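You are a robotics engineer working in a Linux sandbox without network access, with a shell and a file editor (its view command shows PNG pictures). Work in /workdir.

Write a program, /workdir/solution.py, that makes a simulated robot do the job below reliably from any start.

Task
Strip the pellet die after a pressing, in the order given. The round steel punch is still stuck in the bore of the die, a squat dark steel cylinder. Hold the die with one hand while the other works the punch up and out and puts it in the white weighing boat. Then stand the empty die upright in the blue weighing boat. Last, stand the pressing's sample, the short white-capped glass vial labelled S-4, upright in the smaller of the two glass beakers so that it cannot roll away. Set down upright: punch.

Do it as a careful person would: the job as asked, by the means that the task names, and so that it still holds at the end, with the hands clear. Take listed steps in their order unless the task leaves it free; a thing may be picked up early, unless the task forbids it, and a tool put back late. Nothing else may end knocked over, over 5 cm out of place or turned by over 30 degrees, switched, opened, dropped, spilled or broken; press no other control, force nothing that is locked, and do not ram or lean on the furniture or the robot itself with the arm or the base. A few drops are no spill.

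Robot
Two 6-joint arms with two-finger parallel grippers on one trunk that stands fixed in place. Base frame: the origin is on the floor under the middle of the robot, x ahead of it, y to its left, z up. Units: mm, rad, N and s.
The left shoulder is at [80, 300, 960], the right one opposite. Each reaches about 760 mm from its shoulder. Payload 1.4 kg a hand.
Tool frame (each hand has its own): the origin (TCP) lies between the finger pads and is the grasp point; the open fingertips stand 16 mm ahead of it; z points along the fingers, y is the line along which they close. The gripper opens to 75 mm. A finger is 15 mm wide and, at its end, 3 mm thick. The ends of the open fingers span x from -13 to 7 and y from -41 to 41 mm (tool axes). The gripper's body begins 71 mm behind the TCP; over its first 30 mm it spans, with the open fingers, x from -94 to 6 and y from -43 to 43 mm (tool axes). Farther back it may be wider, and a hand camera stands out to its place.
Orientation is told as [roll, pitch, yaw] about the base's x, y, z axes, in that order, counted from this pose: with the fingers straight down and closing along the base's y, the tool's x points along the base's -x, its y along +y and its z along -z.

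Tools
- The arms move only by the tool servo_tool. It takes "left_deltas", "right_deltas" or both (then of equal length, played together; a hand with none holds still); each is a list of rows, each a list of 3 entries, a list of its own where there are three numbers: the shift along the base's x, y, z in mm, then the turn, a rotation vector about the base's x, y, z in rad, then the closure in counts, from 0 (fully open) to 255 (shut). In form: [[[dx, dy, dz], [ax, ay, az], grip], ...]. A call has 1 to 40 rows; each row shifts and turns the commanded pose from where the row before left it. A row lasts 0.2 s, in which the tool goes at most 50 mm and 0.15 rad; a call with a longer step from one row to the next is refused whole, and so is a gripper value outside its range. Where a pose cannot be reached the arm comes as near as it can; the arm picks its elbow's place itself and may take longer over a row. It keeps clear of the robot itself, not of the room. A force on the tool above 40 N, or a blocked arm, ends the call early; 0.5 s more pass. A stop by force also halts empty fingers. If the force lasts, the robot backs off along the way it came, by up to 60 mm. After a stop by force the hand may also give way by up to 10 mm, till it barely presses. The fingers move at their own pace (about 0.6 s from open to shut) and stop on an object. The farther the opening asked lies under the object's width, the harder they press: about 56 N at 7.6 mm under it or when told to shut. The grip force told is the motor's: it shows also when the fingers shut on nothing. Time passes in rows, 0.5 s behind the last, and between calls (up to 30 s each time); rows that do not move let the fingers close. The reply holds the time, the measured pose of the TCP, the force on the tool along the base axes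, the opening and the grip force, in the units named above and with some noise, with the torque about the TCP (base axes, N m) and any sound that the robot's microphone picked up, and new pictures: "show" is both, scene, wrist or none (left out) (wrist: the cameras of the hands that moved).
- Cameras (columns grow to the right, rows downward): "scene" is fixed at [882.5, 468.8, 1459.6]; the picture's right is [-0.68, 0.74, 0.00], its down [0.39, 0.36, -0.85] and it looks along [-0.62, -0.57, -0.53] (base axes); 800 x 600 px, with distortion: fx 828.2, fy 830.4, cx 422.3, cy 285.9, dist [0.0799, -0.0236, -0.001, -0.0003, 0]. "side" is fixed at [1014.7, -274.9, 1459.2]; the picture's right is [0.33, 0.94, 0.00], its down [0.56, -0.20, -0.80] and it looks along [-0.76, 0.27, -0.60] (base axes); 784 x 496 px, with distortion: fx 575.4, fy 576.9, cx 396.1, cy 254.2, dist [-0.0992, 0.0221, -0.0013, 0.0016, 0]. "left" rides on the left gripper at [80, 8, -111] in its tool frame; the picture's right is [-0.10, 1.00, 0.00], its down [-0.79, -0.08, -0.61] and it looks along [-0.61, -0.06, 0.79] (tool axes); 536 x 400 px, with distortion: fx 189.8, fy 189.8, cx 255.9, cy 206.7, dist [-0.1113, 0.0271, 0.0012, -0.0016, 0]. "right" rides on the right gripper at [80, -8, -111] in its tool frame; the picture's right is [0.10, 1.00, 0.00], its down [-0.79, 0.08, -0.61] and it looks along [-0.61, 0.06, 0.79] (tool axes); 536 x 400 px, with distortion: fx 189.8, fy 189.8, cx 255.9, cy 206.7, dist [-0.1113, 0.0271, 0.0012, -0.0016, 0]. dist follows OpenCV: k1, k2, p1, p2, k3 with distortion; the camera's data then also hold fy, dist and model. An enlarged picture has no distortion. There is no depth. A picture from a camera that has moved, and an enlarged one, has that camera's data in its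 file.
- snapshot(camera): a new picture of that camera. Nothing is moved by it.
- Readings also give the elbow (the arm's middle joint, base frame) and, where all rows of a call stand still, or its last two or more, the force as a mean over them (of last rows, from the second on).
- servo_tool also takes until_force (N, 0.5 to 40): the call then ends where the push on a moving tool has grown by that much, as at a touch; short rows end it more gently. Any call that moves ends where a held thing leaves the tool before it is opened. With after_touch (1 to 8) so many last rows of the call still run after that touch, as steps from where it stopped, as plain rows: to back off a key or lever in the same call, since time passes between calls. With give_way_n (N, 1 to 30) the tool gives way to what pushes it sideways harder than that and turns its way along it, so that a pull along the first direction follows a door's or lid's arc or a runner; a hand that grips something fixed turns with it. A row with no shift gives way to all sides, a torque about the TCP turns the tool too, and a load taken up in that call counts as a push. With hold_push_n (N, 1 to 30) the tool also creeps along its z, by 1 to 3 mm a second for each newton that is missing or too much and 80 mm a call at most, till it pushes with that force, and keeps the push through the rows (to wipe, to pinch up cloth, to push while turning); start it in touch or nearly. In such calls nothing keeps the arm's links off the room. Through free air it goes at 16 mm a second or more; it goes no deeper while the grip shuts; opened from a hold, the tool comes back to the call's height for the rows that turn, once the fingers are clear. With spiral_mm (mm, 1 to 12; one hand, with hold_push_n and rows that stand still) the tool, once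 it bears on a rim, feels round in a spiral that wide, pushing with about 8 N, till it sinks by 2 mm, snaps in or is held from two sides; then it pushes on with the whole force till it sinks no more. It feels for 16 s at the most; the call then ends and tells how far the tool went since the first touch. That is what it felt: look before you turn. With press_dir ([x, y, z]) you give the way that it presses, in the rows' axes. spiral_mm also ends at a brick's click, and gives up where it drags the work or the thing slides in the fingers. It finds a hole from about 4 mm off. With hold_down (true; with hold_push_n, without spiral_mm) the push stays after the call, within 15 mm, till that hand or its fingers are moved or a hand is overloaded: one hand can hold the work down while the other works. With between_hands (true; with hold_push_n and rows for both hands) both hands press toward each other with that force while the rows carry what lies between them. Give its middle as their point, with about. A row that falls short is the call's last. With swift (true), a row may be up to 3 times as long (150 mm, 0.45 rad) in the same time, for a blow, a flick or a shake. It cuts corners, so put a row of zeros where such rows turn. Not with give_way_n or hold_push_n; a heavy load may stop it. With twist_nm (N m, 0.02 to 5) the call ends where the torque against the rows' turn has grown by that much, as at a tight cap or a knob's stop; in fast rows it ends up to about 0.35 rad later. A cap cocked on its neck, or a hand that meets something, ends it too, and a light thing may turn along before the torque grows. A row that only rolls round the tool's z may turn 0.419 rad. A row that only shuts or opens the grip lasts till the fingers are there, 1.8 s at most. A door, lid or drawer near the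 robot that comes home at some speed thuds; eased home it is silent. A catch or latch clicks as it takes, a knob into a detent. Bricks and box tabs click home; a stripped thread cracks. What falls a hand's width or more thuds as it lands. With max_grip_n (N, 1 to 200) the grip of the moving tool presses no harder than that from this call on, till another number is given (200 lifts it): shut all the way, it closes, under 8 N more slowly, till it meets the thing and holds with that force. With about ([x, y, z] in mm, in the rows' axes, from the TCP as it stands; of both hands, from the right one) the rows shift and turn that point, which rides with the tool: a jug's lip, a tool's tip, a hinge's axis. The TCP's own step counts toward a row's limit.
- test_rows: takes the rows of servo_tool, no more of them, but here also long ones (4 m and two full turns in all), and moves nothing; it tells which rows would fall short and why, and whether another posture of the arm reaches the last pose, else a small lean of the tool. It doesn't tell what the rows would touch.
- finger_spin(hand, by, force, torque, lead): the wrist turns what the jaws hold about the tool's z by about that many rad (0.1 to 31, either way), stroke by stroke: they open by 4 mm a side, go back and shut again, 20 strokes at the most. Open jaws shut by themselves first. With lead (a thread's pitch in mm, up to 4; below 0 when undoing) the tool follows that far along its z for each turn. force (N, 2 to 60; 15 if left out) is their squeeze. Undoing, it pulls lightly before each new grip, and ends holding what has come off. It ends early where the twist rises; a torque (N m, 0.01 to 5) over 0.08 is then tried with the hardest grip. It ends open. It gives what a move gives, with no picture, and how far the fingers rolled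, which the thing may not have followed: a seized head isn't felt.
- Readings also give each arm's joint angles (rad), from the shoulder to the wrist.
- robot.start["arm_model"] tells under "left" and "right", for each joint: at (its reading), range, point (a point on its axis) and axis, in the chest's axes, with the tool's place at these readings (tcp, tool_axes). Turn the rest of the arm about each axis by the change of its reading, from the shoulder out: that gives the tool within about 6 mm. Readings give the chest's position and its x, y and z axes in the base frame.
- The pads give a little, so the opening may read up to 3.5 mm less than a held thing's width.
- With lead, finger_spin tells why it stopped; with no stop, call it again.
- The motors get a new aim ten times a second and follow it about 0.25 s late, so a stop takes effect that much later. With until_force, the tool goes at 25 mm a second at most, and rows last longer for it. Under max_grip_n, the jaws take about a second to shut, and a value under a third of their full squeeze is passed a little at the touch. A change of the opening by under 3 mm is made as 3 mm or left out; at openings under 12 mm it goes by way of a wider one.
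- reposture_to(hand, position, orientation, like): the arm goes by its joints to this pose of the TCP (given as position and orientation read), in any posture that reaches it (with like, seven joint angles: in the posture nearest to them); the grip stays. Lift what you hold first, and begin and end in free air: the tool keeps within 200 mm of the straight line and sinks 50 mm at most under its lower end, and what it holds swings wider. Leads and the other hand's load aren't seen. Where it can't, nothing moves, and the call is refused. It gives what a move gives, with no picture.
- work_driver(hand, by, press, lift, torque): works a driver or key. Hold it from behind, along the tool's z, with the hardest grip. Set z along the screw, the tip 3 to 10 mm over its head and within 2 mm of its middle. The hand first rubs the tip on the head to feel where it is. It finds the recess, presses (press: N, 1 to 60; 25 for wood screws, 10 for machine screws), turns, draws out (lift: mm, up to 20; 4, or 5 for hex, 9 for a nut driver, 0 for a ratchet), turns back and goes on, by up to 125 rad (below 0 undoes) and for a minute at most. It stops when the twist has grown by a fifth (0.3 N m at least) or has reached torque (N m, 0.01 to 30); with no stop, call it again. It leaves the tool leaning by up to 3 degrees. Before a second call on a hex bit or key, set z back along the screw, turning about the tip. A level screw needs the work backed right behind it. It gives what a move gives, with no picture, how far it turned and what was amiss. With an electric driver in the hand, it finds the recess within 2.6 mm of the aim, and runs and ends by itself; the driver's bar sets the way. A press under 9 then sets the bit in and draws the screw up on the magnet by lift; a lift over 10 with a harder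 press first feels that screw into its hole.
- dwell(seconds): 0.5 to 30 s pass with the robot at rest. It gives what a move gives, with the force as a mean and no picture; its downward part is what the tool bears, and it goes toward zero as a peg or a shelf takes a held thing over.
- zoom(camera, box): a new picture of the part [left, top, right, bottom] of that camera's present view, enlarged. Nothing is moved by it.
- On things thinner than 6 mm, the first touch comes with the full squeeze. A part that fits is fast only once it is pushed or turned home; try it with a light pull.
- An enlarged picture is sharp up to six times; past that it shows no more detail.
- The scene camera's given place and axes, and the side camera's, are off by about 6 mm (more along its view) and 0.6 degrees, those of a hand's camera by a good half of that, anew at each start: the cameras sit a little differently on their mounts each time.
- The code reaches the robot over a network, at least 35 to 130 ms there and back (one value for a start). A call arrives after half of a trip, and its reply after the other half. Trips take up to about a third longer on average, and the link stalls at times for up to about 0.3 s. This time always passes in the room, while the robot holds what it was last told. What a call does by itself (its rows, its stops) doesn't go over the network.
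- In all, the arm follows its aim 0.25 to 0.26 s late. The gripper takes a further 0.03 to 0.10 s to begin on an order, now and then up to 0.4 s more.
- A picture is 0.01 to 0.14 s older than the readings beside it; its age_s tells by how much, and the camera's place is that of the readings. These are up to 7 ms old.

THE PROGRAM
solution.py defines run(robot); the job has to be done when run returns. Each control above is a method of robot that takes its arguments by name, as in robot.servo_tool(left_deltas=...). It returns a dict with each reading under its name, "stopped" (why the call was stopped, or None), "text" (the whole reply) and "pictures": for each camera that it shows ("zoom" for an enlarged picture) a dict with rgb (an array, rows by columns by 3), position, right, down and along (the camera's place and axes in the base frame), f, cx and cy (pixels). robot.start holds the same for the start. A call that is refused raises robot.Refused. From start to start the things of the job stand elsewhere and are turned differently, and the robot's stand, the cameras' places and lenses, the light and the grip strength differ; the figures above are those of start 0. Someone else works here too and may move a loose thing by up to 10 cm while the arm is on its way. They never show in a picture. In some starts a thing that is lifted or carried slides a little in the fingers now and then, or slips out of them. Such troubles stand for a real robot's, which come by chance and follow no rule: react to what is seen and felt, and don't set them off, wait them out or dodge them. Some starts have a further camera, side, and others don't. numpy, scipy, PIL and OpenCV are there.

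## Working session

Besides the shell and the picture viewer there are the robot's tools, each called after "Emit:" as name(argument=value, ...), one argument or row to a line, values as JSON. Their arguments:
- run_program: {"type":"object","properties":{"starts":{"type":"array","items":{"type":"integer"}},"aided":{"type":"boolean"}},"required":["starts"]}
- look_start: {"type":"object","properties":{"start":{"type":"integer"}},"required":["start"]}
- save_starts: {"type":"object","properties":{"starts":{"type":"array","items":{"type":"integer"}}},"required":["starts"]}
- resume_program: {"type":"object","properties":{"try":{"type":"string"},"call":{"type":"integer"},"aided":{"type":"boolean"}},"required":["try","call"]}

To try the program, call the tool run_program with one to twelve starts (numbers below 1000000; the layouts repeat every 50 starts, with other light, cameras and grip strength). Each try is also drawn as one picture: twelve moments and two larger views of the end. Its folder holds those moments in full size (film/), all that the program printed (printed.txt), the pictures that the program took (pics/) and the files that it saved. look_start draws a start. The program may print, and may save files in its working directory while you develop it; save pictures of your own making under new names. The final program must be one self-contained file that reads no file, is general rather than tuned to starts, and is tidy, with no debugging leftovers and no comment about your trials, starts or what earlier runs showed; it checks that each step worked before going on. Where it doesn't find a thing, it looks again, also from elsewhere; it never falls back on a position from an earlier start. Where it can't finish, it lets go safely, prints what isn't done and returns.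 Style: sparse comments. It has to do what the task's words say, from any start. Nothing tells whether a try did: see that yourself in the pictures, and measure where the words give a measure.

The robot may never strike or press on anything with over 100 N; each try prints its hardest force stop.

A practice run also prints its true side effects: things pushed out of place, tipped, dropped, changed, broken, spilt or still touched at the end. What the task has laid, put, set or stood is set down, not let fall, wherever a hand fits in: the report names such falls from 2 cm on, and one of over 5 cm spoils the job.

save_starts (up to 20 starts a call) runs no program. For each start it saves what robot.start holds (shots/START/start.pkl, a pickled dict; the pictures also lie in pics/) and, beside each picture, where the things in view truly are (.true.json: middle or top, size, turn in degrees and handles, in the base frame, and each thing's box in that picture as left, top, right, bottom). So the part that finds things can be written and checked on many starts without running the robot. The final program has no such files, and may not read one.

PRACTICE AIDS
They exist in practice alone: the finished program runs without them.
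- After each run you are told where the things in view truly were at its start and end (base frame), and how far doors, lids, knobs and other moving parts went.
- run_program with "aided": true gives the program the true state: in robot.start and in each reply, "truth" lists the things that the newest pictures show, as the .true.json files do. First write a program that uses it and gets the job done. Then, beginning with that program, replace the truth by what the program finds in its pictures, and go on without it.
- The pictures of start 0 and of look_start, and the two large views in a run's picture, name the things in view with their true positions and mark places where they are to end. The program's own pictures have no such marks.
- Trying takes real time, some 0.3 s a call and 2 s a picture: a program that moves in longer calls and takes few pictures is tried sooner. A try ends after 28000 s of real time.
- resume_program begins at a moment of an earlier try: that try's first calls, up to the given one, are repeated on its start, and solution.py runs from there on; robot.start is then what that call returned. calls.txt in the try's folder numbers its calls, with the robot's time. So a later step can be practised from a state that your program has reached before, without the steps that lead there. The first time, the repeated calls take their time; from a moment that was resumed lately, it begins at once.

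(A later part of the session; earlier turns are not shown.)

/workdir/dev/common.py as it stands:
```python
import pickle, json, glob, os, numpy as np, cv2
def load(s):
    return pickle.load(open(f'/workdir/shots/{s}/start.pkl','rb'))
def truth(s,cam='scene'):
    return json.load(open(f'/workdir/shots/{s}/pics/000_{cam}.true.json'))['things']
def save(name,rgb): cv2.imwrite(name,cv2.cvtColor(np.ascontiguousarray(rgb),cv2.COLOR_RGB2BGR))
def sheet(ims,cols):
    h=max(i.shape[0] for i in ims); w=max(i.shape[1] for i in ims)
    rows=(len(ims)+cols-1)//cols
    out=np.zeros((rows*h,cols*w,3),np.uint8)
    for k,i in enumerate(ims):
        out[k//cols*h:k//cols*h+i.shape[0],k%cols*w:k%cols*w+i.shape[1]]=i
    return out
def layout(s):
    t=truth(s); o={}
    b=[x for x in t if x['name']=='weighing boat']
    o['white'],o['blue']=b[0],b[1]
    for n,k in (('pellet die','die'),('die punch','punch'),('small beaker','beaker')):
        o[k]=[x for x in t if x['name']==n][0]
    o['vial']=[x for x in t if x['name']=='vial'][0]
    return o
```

Emit:
run_program(
  starts=[1,3,11,17],
  aided=true,
)

```text
start 1: the program ran to its end; ended at 39 s after 48 calls; force stops 0; side effects: none; picture: runs/005_start1/film.png
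truly, at the start (base frame, mm): pellet die middle [500.0, 0.0, 880.0], turned -90.0 degrees; die punch middle [500.0, 0.0, 893.0], turned -90.0 degrees; weighing boat middle [579.0, 235.0, 870.0], turned 61.0 degrees; weighing boat middle [596.0, -118.0, 870.0], turned 10.0 degrees; vial middle [460.0, -200.0, 890.0], turned -90.0 degrees; small beaker middle [573.0, -339.0, 898.0], turned 14.0 degrees; vial cap middle [460.0, -200.0, 917.0], turned -90.0 degrees; stirring rod middle [680.0, -350.0, 863.0], turned -88.0 degrees; teaspoon middle [690.0, 230.0, 867.0], turned -86.0 degrees; tall vial middle [700.0, 450.0, 908.0], turned -90.0 degrees; vial cap middle [700.0, 450.0, 953.0], turned -90.0 degrees; pellet press power button middle [780.0, -405.0, 955.0], slid to -0.0 (shut 0.0, open 2.0); balance tare button middle [802.0, 200.0, 917.0], slid to -0.0 (shut 0.0, open 2.0); pellet press release button middle [807.0, -405.0, 976.0], slid to -0.0 (shut 0.0, open 2.0); top bench unit drawer middle [650.0, -600.0, 688.0], slid to 0.0 (shut 0.0, open 475.0); tall vial middle [700.0, 627.0, 911.0], turned -80.0 degrees
truly, at the end (base frame, mm): pellet die middle [500.0, 0.0, 880.0], turned -90.0 degrees; die punch middle [500.0, 0.0, 893.0], turned -90.0 degrees; weighing boat middle [579.0, 235.0, 870.0], turned 61.0 degrees; weighing boat middle [596.0, -118.0, 870.0], turned 10.0 degrees; vial middle [460.0, -200.0, 890.0], turned -90.0 degrees; small beaker middle [573.0, -339.0, 898.0], turned 14.0 degrees; vial cap middle [460.0, -200.0, 917.0], turned -90.0 degrees; teaspoon middle [690.0, 230.0, 867.0], turned -86.0 degrees; balance tare button middle [802.0, 200.0, 917.0], slid to -0.0 (shut 0.0, open 2.0); large beaker middle [870.0, 40.0, 907.0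], turned -90.0 degrees; stirring rod middle [680.0, -350.0, 863.0], turned -88.0 degrees
truly, parts that move: pellet press power button slides from 0 (shut) to 2 (open) mm: -0 at the start, -0 to -0 on the way, -0 at the end; balance tare button slides from 0 (shut) to 2 (open) mm: -0 at the start, -0 to -0 on the way, -0 at the end; pellet press release button slides from 0 (shut) to 2 (open) mm: -0 at the start, -0 to -0 on the way, -0 at the end; top bench unit drawer slides from 0 (shut) to 475 (open) mm: 0 at the start, 0 to 0 on the way, 0 at the end; pellet press guard door turns from 0 (shut) to 115 (open) degrees: 0 at the start, 0 to 0 on the way, 0 at the end; pellet press start button slides from 0 (shut) to 2 (open) mm: -0 at the start, -0 to -0 on the way, -0 at the end; mixer cup slides from 0 (shut) to 3 (open) mm: -0 at the start, -0 to -0 on the way, -0 at the end; pellet press ram slides from 0 (shut) to 10 (open) mm: -0 at the start, -0 to -0 on the way, -0 at the end
  move left t 1.6 err [ 0.9 -0.7 -4.9] [ 0.17  0.89 -0.14] F [5.6, -1.2, 1.1] w 74.9
  move right t 1.6 err [-0.5 -0.1 -5. ] [0.28 0.78 0.05] F [0.7, -0.4, -0.8] w 74.9
  move left t 3.6 err [-1.2 -1.1  5.2] [-0.49 -0.55  0.16] F [1.1, -0.6, 2.0] w 74.9
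  move right t 3.6 err [0.1 0.  4.4] [-0.27 -0.22 -0.23] F [0.5, 0.0, 0.4] w 74.9
  move right t 8.4 err [-1.81 -1.6   0.3 ] [0.38 0.03 0.03] F [-3.6, -3.6, -1.8] w 74.9
  move left t 8.4 err [-0.3  0.9  1.1] [-0.15 -0.37  0.24] F [-0.6, -1.8, -0.2] w 74.9
  move right t 9.7 err [3.09 1.8  7.6 ] [ 0.68 -0.88 -0.11] F [0.6, -0.4, 3.2] w 74.9
  move right t 11.0 err [ 0.69 -0.7  -7.5 ] [-0.34  0.23 -0.08] F [-0.3, -1.5, -1.0] w 74.9
  move right t 13.0 err [-2.19  2.25  3.1 ] [-0.25 -0.29  0.67] F [-1.0, -0.8, -0.7] w 74.9
  move left t 13.0 err [-0.1  1.2  0.2] [ 0.09 -0.24 -0.09] F [-0.6, -1.0, -0.1] w 74.9
  move right t 14.6 err [1.01 1.15 3.7 ] [ 0.01 -0.02  0.04] F [-0.3, 0.4, 1.7] w 74.9
  move right t 16.4 err [  0.81  -0.75 -17.2 ] [-0.42  1.23 -0.13] F [-1.4, -0.6, -1.4] w 74.9
  move right t 18.9 err [-0.89 -0.77 13.  ] [-0.   -1.29 -0.29] F [-8.0, 1.0, -4.5] w 74.9
  move left t 18.9 err [0.1 0.4 0.1] [ 0.13 -0.25 -0.28] F [-0.2, -0.3, 1.4] w 74.9
  move right t 20.3 err [ 1.11 -0.87 -6.5 ] [ 0.3   1.22 -0.12] F [4.6, 0.2, 1.6] w 74.9
  move right t 21.6 err [-0.19  0.03  9.8 ] [-0.28 -1.78  0.08] F [-2.5, 0.8, -0.6] w 74.9
  move right t 23.8 err [ 0.6   0.08 -8.5 ] [-0.27  1.5   0.11] F [5.2, 1.0, 2.6] w 74.9
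  move left t 23.8 err [ 0.2  0.6 -2.6] [0.28 0.6  0.18] F [-1.5, 1.1, -3.1] w 74.9
  move right t 25.2 err [-0.1   0.38  0.1 ] [0.07 0.11 0.23] F [2.7, -0.1, 1.4] w 74.9
  move right t 26.7 err [-0.7   0.38  0.2 ] [-0.07 -0.75 -0.2 ] F [-2.6, -0.8, -1.6] w 74.9
  move left t 29.4 err [-3.13  1.07 -0.2 ] [-0.36  0.56 -0.35] F [-4.3, 1.5, -2.7] w 74.9
  move right t 29.4 err [ 2.9 -0.3  3.3] [-0.28 -0.16 -0.17] F [2.8, 1.3, 0.5] w 74.9
  move left t 31.0 err [ 2.97 -1.13  6.3 ] [-0.09 -0.69  0.15] F [0.8, 0.1, 3.0] w 74.9
  move left t 32.5 err [  0.47  -0.43 -11.6 ] [0.16 0.78 0.13] F [-0.3, -0.1, -2.3] w 74.9
  move left t 36.1 err [0.79 1.75 8.6 ] [-0.62 -0.75  0.65] F [-4.8, 1.1, -1.7] w 74.9
  move right t 36.1 err [ 0.  -0.7  1.2] [-0.09 -0.01 -0.05] F [2.0, -0.2, 1.5] w 74.9
  move left t 37.5 err [ 0.79  0.15 -0.9 ] [ 0.22  0.62 -0.04] F [2.4, -0.9, 1.9] w 74.9
  move left t 39.0 err [-0.51 -0.55  1.5 ] [-0.43 -1.05 -0.25] F [-3.2, 1.6, -2.3] w 74.9

start 3: the program ran to its end; ended at 42 s after 53 calls; force stops 0; side effects: none; picture: runs/005_start3/film.png
truly, at the start (base frame, mm): pellet die middle [400.0, -50.0, 880.0], turned -90.0 degrees; die punch middle [400.0, -50.0, 893.0], turned -90.0 degrees; weighing boat middle [473.0, 207.0, 870.0], turned -176.0 degrees; weighing boat middle [481.0, -59.0, 870.0], turned 168.0 degrees; vial middle [360.0, -250.0, 890.0], turned -90.0 degrees; small beaker middle [473.0, -164.0, 898.0], turned 105.0 degrees; vial cap middle [360.0, -250.0, 917.0], turned -90.0 degrees; stirring rod middle [580.0, -400.0, 863.0], turned -88.0 degrees; tall vial middle [600.0, 400.0, 908.0], turned -90.0 degrees; vial cap middle [600.0, 400.0, 953.0], turned -90.0 degrees; teaspoon middle [590.0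, 180.0, 867.0], turned -86.0 degrees; pellet press power button middle [680.0, -455.0, 955.0], slid to -0.0 (shut 0.0, open 2.0); balance tare button middle [702.0, 150.0, 917.0], slid to -0.0 (shut 0.0, open 2.0); tall vial middle [600.0, 577.0, 911.0], turned -80.0 degrees; vial cap middle [600.0, 577.0, 956.0], turned -80.0 degrees; vial middle [600.0, 608.0, 893.0], turned -88.0 degrees
truly, at the end (base frame, mm): pellet die middle [400.0, -50.0, 880.0], turned -90.0 degrees; die punch middle [400.0, -50.0, 893.0], turned -90.0 degrees; weighing boat middle [473.0, 207.0, 870.0], turned -176.0 degrees; weighing boat middle [481.0, -59.0, 870.0], turned 168.0 degrees; vial middle [360.0, -250.0, 890.0], turned -90.0 degrees; small beaker middle [473.0, -164.0, 898.0], turned 105.0 degrees; vial cap middle [360.0, -250.0, 917.0], turned -90.0 degrees; teaspoon middle [590.0, 180.0, 867.0], turned -86.0 degrees; balance tare button middle [702.0, 150.0, 917.0], slid to -0.0 (shut 0.0, open 2.0); stirring rod middle [580.0, -400.0, 863.0], turned -88.0 degrees; large beaker middle [770.0, -10.0, 907.0], turned -90.0 degrees; pellet press power button middle [680.0, -455.0, 955.0], slid to -0.0 (shut 0.0, open 2.0); balance right door middle [857.0, 102.0, 1062.0], slid to 0.0 (shut 0.0, open 150.0); pellet press guard door middle [761.0, -379.0, 1100.0], turned to 0.0 degrees (shut 0.0, open 115.0)
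truly, parts that move: pellet press power button slides from 0 (shut) to 2 (open) mm: -0 at the start, -0 to -0 on the way, -0 at the end; balance tare button slides from 0 (shut) to 2 (open) mm: -0 at the start, -0 to -0 on the way, -0 at the end; pellet press guard door turns from 0 (shut) to 115 (open) degrees: 0 at the start, 0 to 0 on the way, 0 at the end; pellet press release button slides from 0 (shut) to 2 (open) mm: -0 at the start, -0 to -0 on the way, -0 at the end; balance right door slides from 0 (shut) to 150 (open) mm: 0 at the start, 0 to 0 on the way, 0 at the end
] w 74.9
  move right t 7.8 err [-2.73 -3.53 -1.9 ] [-0.1  -0.17  0.18] F [-2.1, -2.7, -1.9] w 74.9
  move left t 7.8 err [-0.4 -0.2  1.7] [ 0.16 -0.37  0.1 ] F [-0.9, -0.8, -0.3] w 74.9
  move right t 9.0 err [2.87 1.57 6.7 ] [ 0.31 -0.72  0.18] F [-0.3, -1.2, 1.3] w 74.9
  move right t 10.3 err [  0.27   0.37 -11.6 ] [-0.66  0.77 -0.09] F [0.6, 0.0, -2.3] w 74.9
  move right t 11.8 err [-2.66  1.8   7.5 ] [ 0.37 -0.8   0.15] F [-2.9, -0.6, -2.6] w 74.9
  move left t 11.8 err [-0.3 -0.1  1.2] [ 0.12 -0.31 -0.28] F [-0.7, -1.2, 0.6] w 74.9
  move right t 13.4 err [1.64 0.6  5.  ] [ 0.39 -0.33 -0.29] F [-0.8, 1.3, 1.0] w 74.9
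  move right t 15.1 err [ -0.16  -1.5  -12.3 ] [-0.6   1.28 -0.27] F [-2.4, -1.2, -4.6] w 74.9
  move right t 16.7 err [-1.51  1.38  8.3 ] [ 0.41 -0.92  0.34] F [-1.6, 1.2, -0.1] w 74.9
  move left t 16.7 err [ 0.5 -0.4 -1.4] [-0.27  0.23 -0.05] F [-2.3, -1.0, -0.9] w 74.9
  move right t 17.9 err [ 0.59 -0.32  1.2 ] [-0.16  0.16 -0.01] F [1.3, 0.9, 1.5] w 74.9
  move right t 19.2 err [-0.31 -0.52 -0.7 ] [-0.07 -0.11 -0.01] F [-4.1, -2.2, -1.9] w 74.9
  move right t 21.1 err [ 3.99  1.03 -0.5 ] [ 0.03 -0.19 -0.24] F [2.6, 1.1, 1.7] w 74.9
  move left t 21.1 err [ 0.1  1.2 -1.2] [-0.19  0.21  0.25] F [-0.2, -0.9, 1.2] w 74.9
  move right t 22.5 err [-2.21 -1.77  0.1 ] [-0.24  0.81 -0.01] F [0.7, 0.8, 2.2] w 74.9
  move right t 24.0 err [-1.61 -0.87 -3.1 ] [ 0.17 -0.4   0.22] F [-2.8, 0.1, -2.3] w 74.9
  move left t 26.2 err [-1.03  0.71  3.3 ] [-0.03 -0.41 -0.62] F [0.0, 0.6, 1.4] w 74.9
  move right t 26.2 err [1.  1.8 0.2] [-0.1   0.57 -0.49] F [1.5, 1.3, 0.4] w 74.9
  move left t 27.8 err [ 2.07 -0.59  1.4 ] [ 0.29 -0.07  0.39] F [0.6, 0.5, 1.6] w 74.9
  move left t 29.5 err [ -0.73   0.11 -11.4 ] [ 0.2   1.18 -0.01] F [0.2, 0.2, -2.5] w 74.9
  move left t 33.2 err [-0.45  1.56  8.6 ] [-0.69  0.07  0.43] F [-4.3, 1.9, -1.6] w 74.9
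  move right t 33.2 err [0.3 0.  1.4] [0.21 0.05 0.27] F [1.7, 0.7, 1.6] w 74.9
  move left t 34.6 err [ 1.55 -1.94  4.1 ] [-0.67 -0.26 -0.01] F [-2.6, 1.5, -0.1] w 74.9
  move left t 36.1 err [-2.45  0.36 -4.4 ] [ 0.25  0.27 -0.28] F [-0.8, 0.8, -0.7] w 74.9
  move left t 38.9 err [-0.87  1.43 -0.6 ] [ 0.03  0.5  -0.36] F [-3.2, 3.8, -1.6] w 74.9
  move right t 38.9 err [-0.2  0.6  0.5] [ 0.22 -0.24  0.35] F [1.6, 0.0, 2.1] w 74.9
  move left t 40.5 err [ 2.63 -2.57  5.1 ] [-0.4  -0.72  0.18] F [0.4, -0.2, 1.0] w 74.9
  move left t 42.0 err [  0.63   0.33 -15.9 ] [1.11 1.15 0.2 ] F [-0.8, 0.1, -3.6] w 74.9

start 11: the program ran to its end; ended at 45 s after 53 calls; force stops 0; side effects: none; picture: runs/005_start11/film.png
truly, at the start (base frame, mm): pellet die middle [450.0, 0.0, 880.0], turned -90.0 degrees; die punch middle [450.0, 0.0, 893.0], turned -90.0 degrees; weighing boat middle [381.0, 288.0, 870.0], turned -27.0 degrees; weighing boat middle [530.0, -140.0, 870.0], turned -40.0 degrees; vial middle [410.0, -200.0, 890.0], turned -90.0 degrees; small beaker middle [572.0, -281.0, 898.0], turned -11.0 degrees; vial cap middle [410.0, -200.0, 917.0], turned -90.0 degrees; stirring rod middle [630.0, -350.0, 863.0], turned -88.0 degrees; teaspoon middle [640.0, 230.0, 867.0], turned -86.0 degrees; pellet press power button middle [730.0, -405.0, 955.0], slid to -0.0 (shut 0.0, open 2.0); tall vial middle [650.0, 450.0, 908.0], turned -90.0 degrees; vial cap middle [650.0, 450.0, 953.0], turned -90.0 degrees; pellet press release button middle [757.0, -405.0, 976.0], slid to -0.0 (shut 0.0, open 2.0); top bench unit drawer middle [600.0, -600.0, 688.0], slid to 0.0 (shut 0.0, open 475.0); pellet press start button middle [785.0, -405.0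, 998.0], slid to -0.0 (shut 0.0, open 2.0); vortex mixer middle [717.0, -570.0, 897.0], turned -90.0 degrees
truly, at the end (base frame, mm): pellet die middle [450.0, 0.0, 880.0], turned -90.0 degrees; die punch middle [450.0, 0.0, 893.0], turned -90.0 degrees; weighing boat middle [381.0, 288.0, 870.0], turned -27.0 degrees; weighing boat middle [530.0, -140.0, 870.0], turned -40.0 degrees; vial middle [410.0, -200.0, 890.0], turned -90.0 degrees; small beaker middle [572.0, -281.0, 898.0], turned -11.0 degrees; vial cap middle [410.0, -200.0, 917.0], turned -90.0 degrees; stirring rod middle [630.0, -350.0, 863.0], turned -88.0 degrees; pellet press power button middle [730.0, -405.0, 955.0], slid to -0.0 (shut 0.0, open 2.0); pellet press guard door middle [811.0, -329.0, 1100.0], turned to 0.0 degrees (shut 0.0, open 115.0); large beaker middle [820.0, 40.0, 907.0], turned -90.0 degrees; teaspoon middle [640.0, 230.0, 867.0], turned -86.0 degrees; pellet press ram middle [880.0, -320.0, 1032.0], slid to -0.0 (shut 0.0, open 10.0); balance tare button middle [752.0, 200.0, 917.0], slid to -0.0 (shut 0.0, open 2.0); pellet press screw pad middle [880.0, -320.0, 1130.0], slid to 0.0 (shut 0.0, open 70.0)
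truly, parts that move: pellet press power button slides from 0 (shut) to 2 (open) mm: -0 at the start, -0 to -0 on the way, -0 at the end; pellet press release button slides from 0 (shut) to 2 (open) mm: -0 at the start, -0 to -0 on the way, -0 at the end; top bench unit drawer slides from 0 (shut) to 475 (open) mm: 0 at the start, 0 to 0 on the way, 0 at the end; pellet press start button slides from 0 (shut) to 2 (open) mm: -0 at the start, -0 to -0 on the way, -0 at the end; mixer cup slides from 0 (shut) to 3 (open) mm: -0 at the start, -0 to -0 on the way, -0 at the end; balance tare button slides from 0 (shut) to 2 (open) mm: -0 at the start, -0 to -0 on the way, -0 at the end; pellet press guard door turns from 0 (shut) to 115 (open) degrees: 0 at the start, 0 to 0 on the way, 0 at the end; pellet press ram slides from 0 (shut) to 10 (open) mm: -0 at the start, -0 to -0 on the way, -0 at the end
9 -0.39] F [2.3, 1.0, 2.1] w 75.0
  move right t 8.7 err [-4.42 -5.11 -3.7 ] [0.25 0.1  0.15] F [-2.7, -3.5, -3.6] w 75.0
  move left t 8.7 err [ 0.9 -0.1  1.5] [ 0.05 -0.23 -0.12] F [1.2, 0.2, 2.7] w 75.0
  move right t 9.9 err [3.98 2.09 6.8 ] [ 0.51 -0.79  0.04] F [-0.2, -0.6, 0.9] w 75.0
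  move right t 11.2 err [  0.28  -0.01 -12.  ] [-0.72  0.94  0.13] F [0.2, -0.9, -2.2] w 75.0
  move right t 13.4 err [-2.4   3.07  8.3 ] [ 0.2  -0.8   0.19] F [-2.3, -1.3, -2.3] w 75.0
  move left t 13.4 err [0.7 0.2 0.5] [-0.02 -0.11 -0.03] F [0.6, -0.1, 1.1] w 75.0
  move right t 15.0 err [2.3  0.27 4.8 ] [ 0.2  -0.13 -0.  ] F [0.4, -0.4, 3.4] w 75.0
  move right t 16.8 err [ -0.5   -1.03 -13.3 ] [-0.25  0.86 -0.14] F [-1.1, -0.9, -2.2] w 75.0
  move right t 18.8 err [-0.92  1.41  9.9 ] [ 0.03 -0.82  0.28] F [-7.4, 0.3, -4.4] w 75.0
  move left t 18.8 err [0.5 0.4 0.3] [-0.02 -0.11 -0.03] F [3.3, -0.5, 3.5] w 75.0
  move right t 20.0 err [  3.78   1.11 -10.4 ] [-0.19  1.    0.08] F [6.6, 0.3, 2.4] w 75.0
  move right t 21.6 err [-1.62 -2.49  7.4 ] [-0.06 -1.11 -0.18] F [-1.3, 1.0, -0.6] w 75.0
  move right t 24.0 err [-0.05 -2.76 -0.2 ] [ 0.14  0.43 -0.22] F [1.5, 0.0, 2.3] w 75.0
  move left t 24.0 err [ 0.1 -0.2 -0.2] [-0.02 -0.11 -0.08] F [1.2, 0.8, 1.2] w 75.0
  move right t 25.4 err [-1.55  1.34  0.2 ] [-0.26  0.56 -0.02] F [6.0, 1.0, 2.0] w 75.0
  move right t 27.0 err [ 0.05  0.04 -2.  ] [-0.03 -0.63  0.04] F [-1.1, 0.9, -1.3] w 75.0
  move left t 29.0 err [-1.52  1.18  0.9 ] [ 0.01  0.17 -0.27] F [1.2, 1.4, 2.4] w 75.0
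  move right t 29.0 err [ 1.4 -0.3  1.5] [-0.27  0.25  0.02] F [1.5, 0.1, 2.2] w 75.0
  move left t 30.6 err [ 0.98 -0.32  0.2 ] [ 0.06 -0.18  0.06] F [1.9, 1.7, 1.3] w 75.0
  move left t 32.4 err [-1.02 -0.12 -2.3 ] [ 0.09 -0.12  0.1 ] F [-2.2, 0.0, -3.4] w 75.0
  move left t 36.1 err [1.27 1.93 2.6 ] [0.51 0.03 0.88] F [-4.6, 0.6, -2.8] w 75.0
  move right t 36.1 err [-1.6 -0.2  1.8] [ 0.1  -0.09 -0.01] F [2.3, 1.5, 2.5] w 75.0
  move left t 37.5 err [ 1.17 -0.87  5.3 ] [-0.39 -0.5  -0.02] F [0.0, 0.8, 0.9] w 75.0
  move left t 39.1 err [-0.43 -0.07 -5.2 ] [ 0.1   0.23 -0.31] F [-4.8, 0.0, -1.8] w 75.0
  move left t 41.5 err [-1.   1.3  3.9] [-0.72 -0.2  -0.65] F [-2.8, 3.7, -1.8] w 75.0
  move right t 41.5 err [-1.5 -0.5 -0.7] [ 0.21  0.05 -0.02] F [1.1, 1.3, 1.9] w 75.0
  move left t 43.1 err [ 0.6 -0.8  6.2] [-0.29 -0.12 -0.16] F [0.0, 1.7, 1.8] w 75.0
  move left t 44.7 err [ 0.4  0.7 -6.1] [ 0.05 -0.05  0.12] F [-4.5, 6.1, -2.3] w 75.0

start 17: the program ran to its end; ended at 40 s after 48 calls; force stops 0; side effects: none; picture: runs/005_start17/film.png
truly, at the start (base frame, mm): pellet die middle [450.0, 0.0, 880.0], turned -90.0 degrees; die punch middle [450.0, 0.0, 893.0], turned -90.0 degrees; weighing boat middle [501.0, 237.0, 870.0], turned 34.0 degrees; weighing boat middle [586.0, 84.0, 870.0], turned -55.0 degrees; vial middle [410.0, -200.0, 890.0], turned -90.0 degrees; small beaker middle [454.0, -128.0, 898.0], turned 162.0 degrees; vial cap middle [410.0, -200.0, 917.0], turned -90.0 degrees; stirring rod middle [630.0, -350.0, 863.0], turned -88.0 degrees; teaspoon middle [640.0, 230.0, 867.0], turned -86.0 degrees; tall vial middle [650.0, 450.0, 908.0], turned -90.0 degrees; vial cap middle [650.0, 450.0, 953.0], turned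 -90.0 degrees; pellet press power button middle [730.0, -405.0, 955.0], slid to -0.0 (shut 0.0, open 2.0); balance tare button middle [752.0, 200.0, 917.0], slid to -0.0 (shut 0.0, open 2.0); pellet press release button middle [757.0, -405.0, 976.0], slid to -0.0 (shut 0.0, open 2.0); tall vial middle [650.0, 627.0, 911.0], turned -80.0 degrees; vortex mixer middle [717.0, -570.0, 897.0], turned -90.0 degrees
truly, at the end (base frame, mm): pellet die middle [450.0, 0.0, 880.0], turned -90.0 degrees; die punch middle [450.0, 0.0, 893.0], turned -90.0 degrees; weighing boat middle [501.0, 237.0, 870.0], turned 34.0 degrees; weighing boat middle [586.0, 84.0, 870.0], turned -55.0 degrees; vial middle [410.0, -200.0, 890.0], turned -90.0 degrees; small beaker middle [397.0, -112.0, 898.0], turned 162.0 degrees; vial cap middle [410.0, -200.0, 917.0], turned -90.0 degrees; teaspoon middle [640.0, 230.0, 867.0], turned -86.0 degrees; balance tare button middle [752.0, 200.0, 917.0], slid to -0.0 (shut 0.0, open 2.0); large beaker middle [820.0, 40.0, 907.0], turned -90.0 degrees; stirring rod middle [630.0, -350.0, 863.0], turned -88.0 degrees; balance right door middle [907.0, 152.0, 1062.0], slid to 0.0 (shut 0.0, open 150.0); vial cap middle [650.0, 450.0, 953.0], turned -90.0 degrees; tall vial middle [650.0, 450.0, 908.0], turned -90.0 degrees; balance pan middle [910.0, 250.0, 965.0], turned -90.0 degrees; balance middle [883.0, 250.0, 1024.0], turned -90.0 degrees
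truly, parts that move: pellet press power button slides from 0 (shut) to 2 (open) mm: -0 at the start, -0 to -0 on the way, -0 at the end; balance tare button slides from 0 (shut) to 2 (open) mm: -0 at the start, -0 to -0 on the way, -0 at the end; pellet press release button slides from 0 (shut) to 2 (open) mm: -0 at the start, -0 to -0 on the way, -0 at the end; mixer cup slides from 0 (shut) to 3 (open) mm: -0 at the start, -0 to -0 on the way, -0 at the end; pellet press guard door turns from 0 (shut) to 115 (open) degrees: 0 at the start, 0 to 0 on the way, 0 at the end; pellet press start button slides from 0 (shut) to 2 (open) mm: -0 at the start, -0 to -0 on the way, -0 at the end; balance right door slides from 0 (shut) to 150 (open) mm: 0 at the start, 0 to 0 on the way, 0 at the end
  move left t 1.6 err [ 0.4  0.3 -5.1] [-0.23  0.49  0.25] F [-0.7, 0.9, -2.4] w 74.9
  move right t 1.6 err [-0.4 -0.6 -5.7] [-0.11  0.89 -0.13] F [-0.8, -0.1, -2.0] w 74.9
  move left t 3.6 err [1.  0.7 6.3] [ 0.36 -0.46  0.06] F [1.8, -0.8, 2.8] w 74.9
  move right t 3.6 err [0.6 1.9 6.1] [ 0.09 -0.5  -0.09] F [3.0, 0.7, 3.3] w 74.9
  move right t 8.8 err [-1.52 -5.71 -2.4 ] [ 0.21  0.28 -0.05] F [-3.2, -3.5, -2.6] w 74.9
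  move left t 8.8 err [-1.6 -0.4 -1.5] [ 0.26 -0.04  0.14] F [1.8, 0.2, 1.3] w 74.9
  move right t 10.0 err [2.98 3.69 7.4 ] [ 0.41 -0.94  0.11] F [0.3, -0.3, 1.0] w 74.9
  move right t 11.5 err [ -0.92  -0.71 -14.  ] [-1.07  0.96 -0.  ] F [-0.2, -0.3, -3.5] w 74.9
  move right t 13.3 err [-2.21  2.4   8.9 ] [ 0.63 -0.81  0.17] F [-1.5, 0.4, -0.9] w 74.9
  move left t 13.3 err [-1.1 -0.7 -1.6] [-0.13  0.03  0.09] F [-1.9, -1.9, -3.3] w 74.9
  move right t 14.5 err [1.89 0.5  3.5 ] [ 0.08 -0.18  0.02] F [0.4, 0.6, 1.1] w 74.9
  move right t 15.9 err [-1.31 -0.9  -3.  ] [ 0.08 -0.18  0.02] F [-3.7, -1.7, -2.5] w 74.9
  move right t 17.5 err [ 4.35  0.44 -0.9 ] [-0.23  0.45 -0.07] F [4.3, 2.9, 3.0] w 74.9
  move left t 17.5 err [ 1.   0.  -0.2] [ 0.02  0.12 -0.2 ] F [-1.8, -1.5, -2.6] w 74.9
  move right t 18.9 err [-3.05 -0.36 -0.8 ] [-0.14  0.47 -0.02] F [2.9, 0.3, 1.7] w 74.9
  move right t 20.7 err [-0.45 -0.56  0.2 ] [ 0.32 -0.77 -0.07] F [-2.8, -0.7, -2.2] w 74.9
  move left t 22.9 err [-2.5   0.56  3.2 ] [-0.23  0.03 -0.56] F [-0.2, 0.9, 1.2] w 74.9
  move right t 22.9 err [ 1.8 -0.3  1.8] [-0.3   0.42 -0.27] F [2.9, 0.5, 0.9] w 74.9
  move left t 24.5 err [2.5  0.96 1.5 ] [ 0.01 -0.41  0.2 ] F [0.5, 0.0, 2.3] w 74.9
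  move left t 26.3 err [  0.2   -0.44 -10.1 ] [0.09 0.62 0.11] F [1.0, 0.7, -2.1] w 74.9
  move left t 29.9 err [0.47 1.43 7.  ] [-0.24  0.05  0.79] F [-4.3, 1.3, -3.4] w 74.9
  move right t 29.9 err [-0.2  0.  -0.2] [ 0.08  0.55 -0.06] F [2.7, 0.3, 2.1] w 74.9
  move left t 31.3 err [ 1.47 -1.37  4.8 ] [ 0.01 -0.3  -0.19] F [-1.2, 0.3, 1.2] w 74.9
  move left t 32.9 err [ -0.63  -0.27 -11.2 ] [ 0.37  0.65 -0.35] F [-1.0, 0.4, -2.4] w 74.9
  move left t 36.3 err [-2.75  0.9   6.5 ] [-0.09 -0.65 -0.47] F [-8.6, 5.1, -4.3] w 74.9
  move right t 36.3 err [-1.   0.3 -0.8] [-0.    0.01  0.2 ] F [2.5, 0.5, 2.6] w 74.9
  move left t 37.9 err [ 2.55 -1.1   5.8 ] [-0.17 -0.68 -0.17] F [0.9, 0.5, 2.4] w 74.9
  move left t 39.6 err [ -0.75   0.6  -16.9 ] [0.69 1.32 0.34] F [0.1, -0.2, -2.3] w 74.9
```

```bash
ls /workdir/runs
```

```text
003_start0
004_start6
005_start1
005_start11
005_start17
005_start3
```

```bash
cd /workdir/dev; python3 -c "
from common import *
ims=[];ims2=[]
for s in (1,3,11):
    L=pickle.load(open(f'/workdir/runs/005_start{s}/log.pkl','rb'))
    ims+=[e['pic']['rgb'] for e in L if e['cam'] in('left','right') and e['tag'] in('blue','white','vial','beaker','fingers')][:8]
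    ims2+=[cv2.resize(e['pic']['rgb'],(400,300),interpolation=cv2.INTER_AREA) for e in L if e['cam'] not in('left','right')]
save('a.png',sheet(ims,4)); save('b.png',sheet(ims2,6))
"
```

```text
(no output)
```

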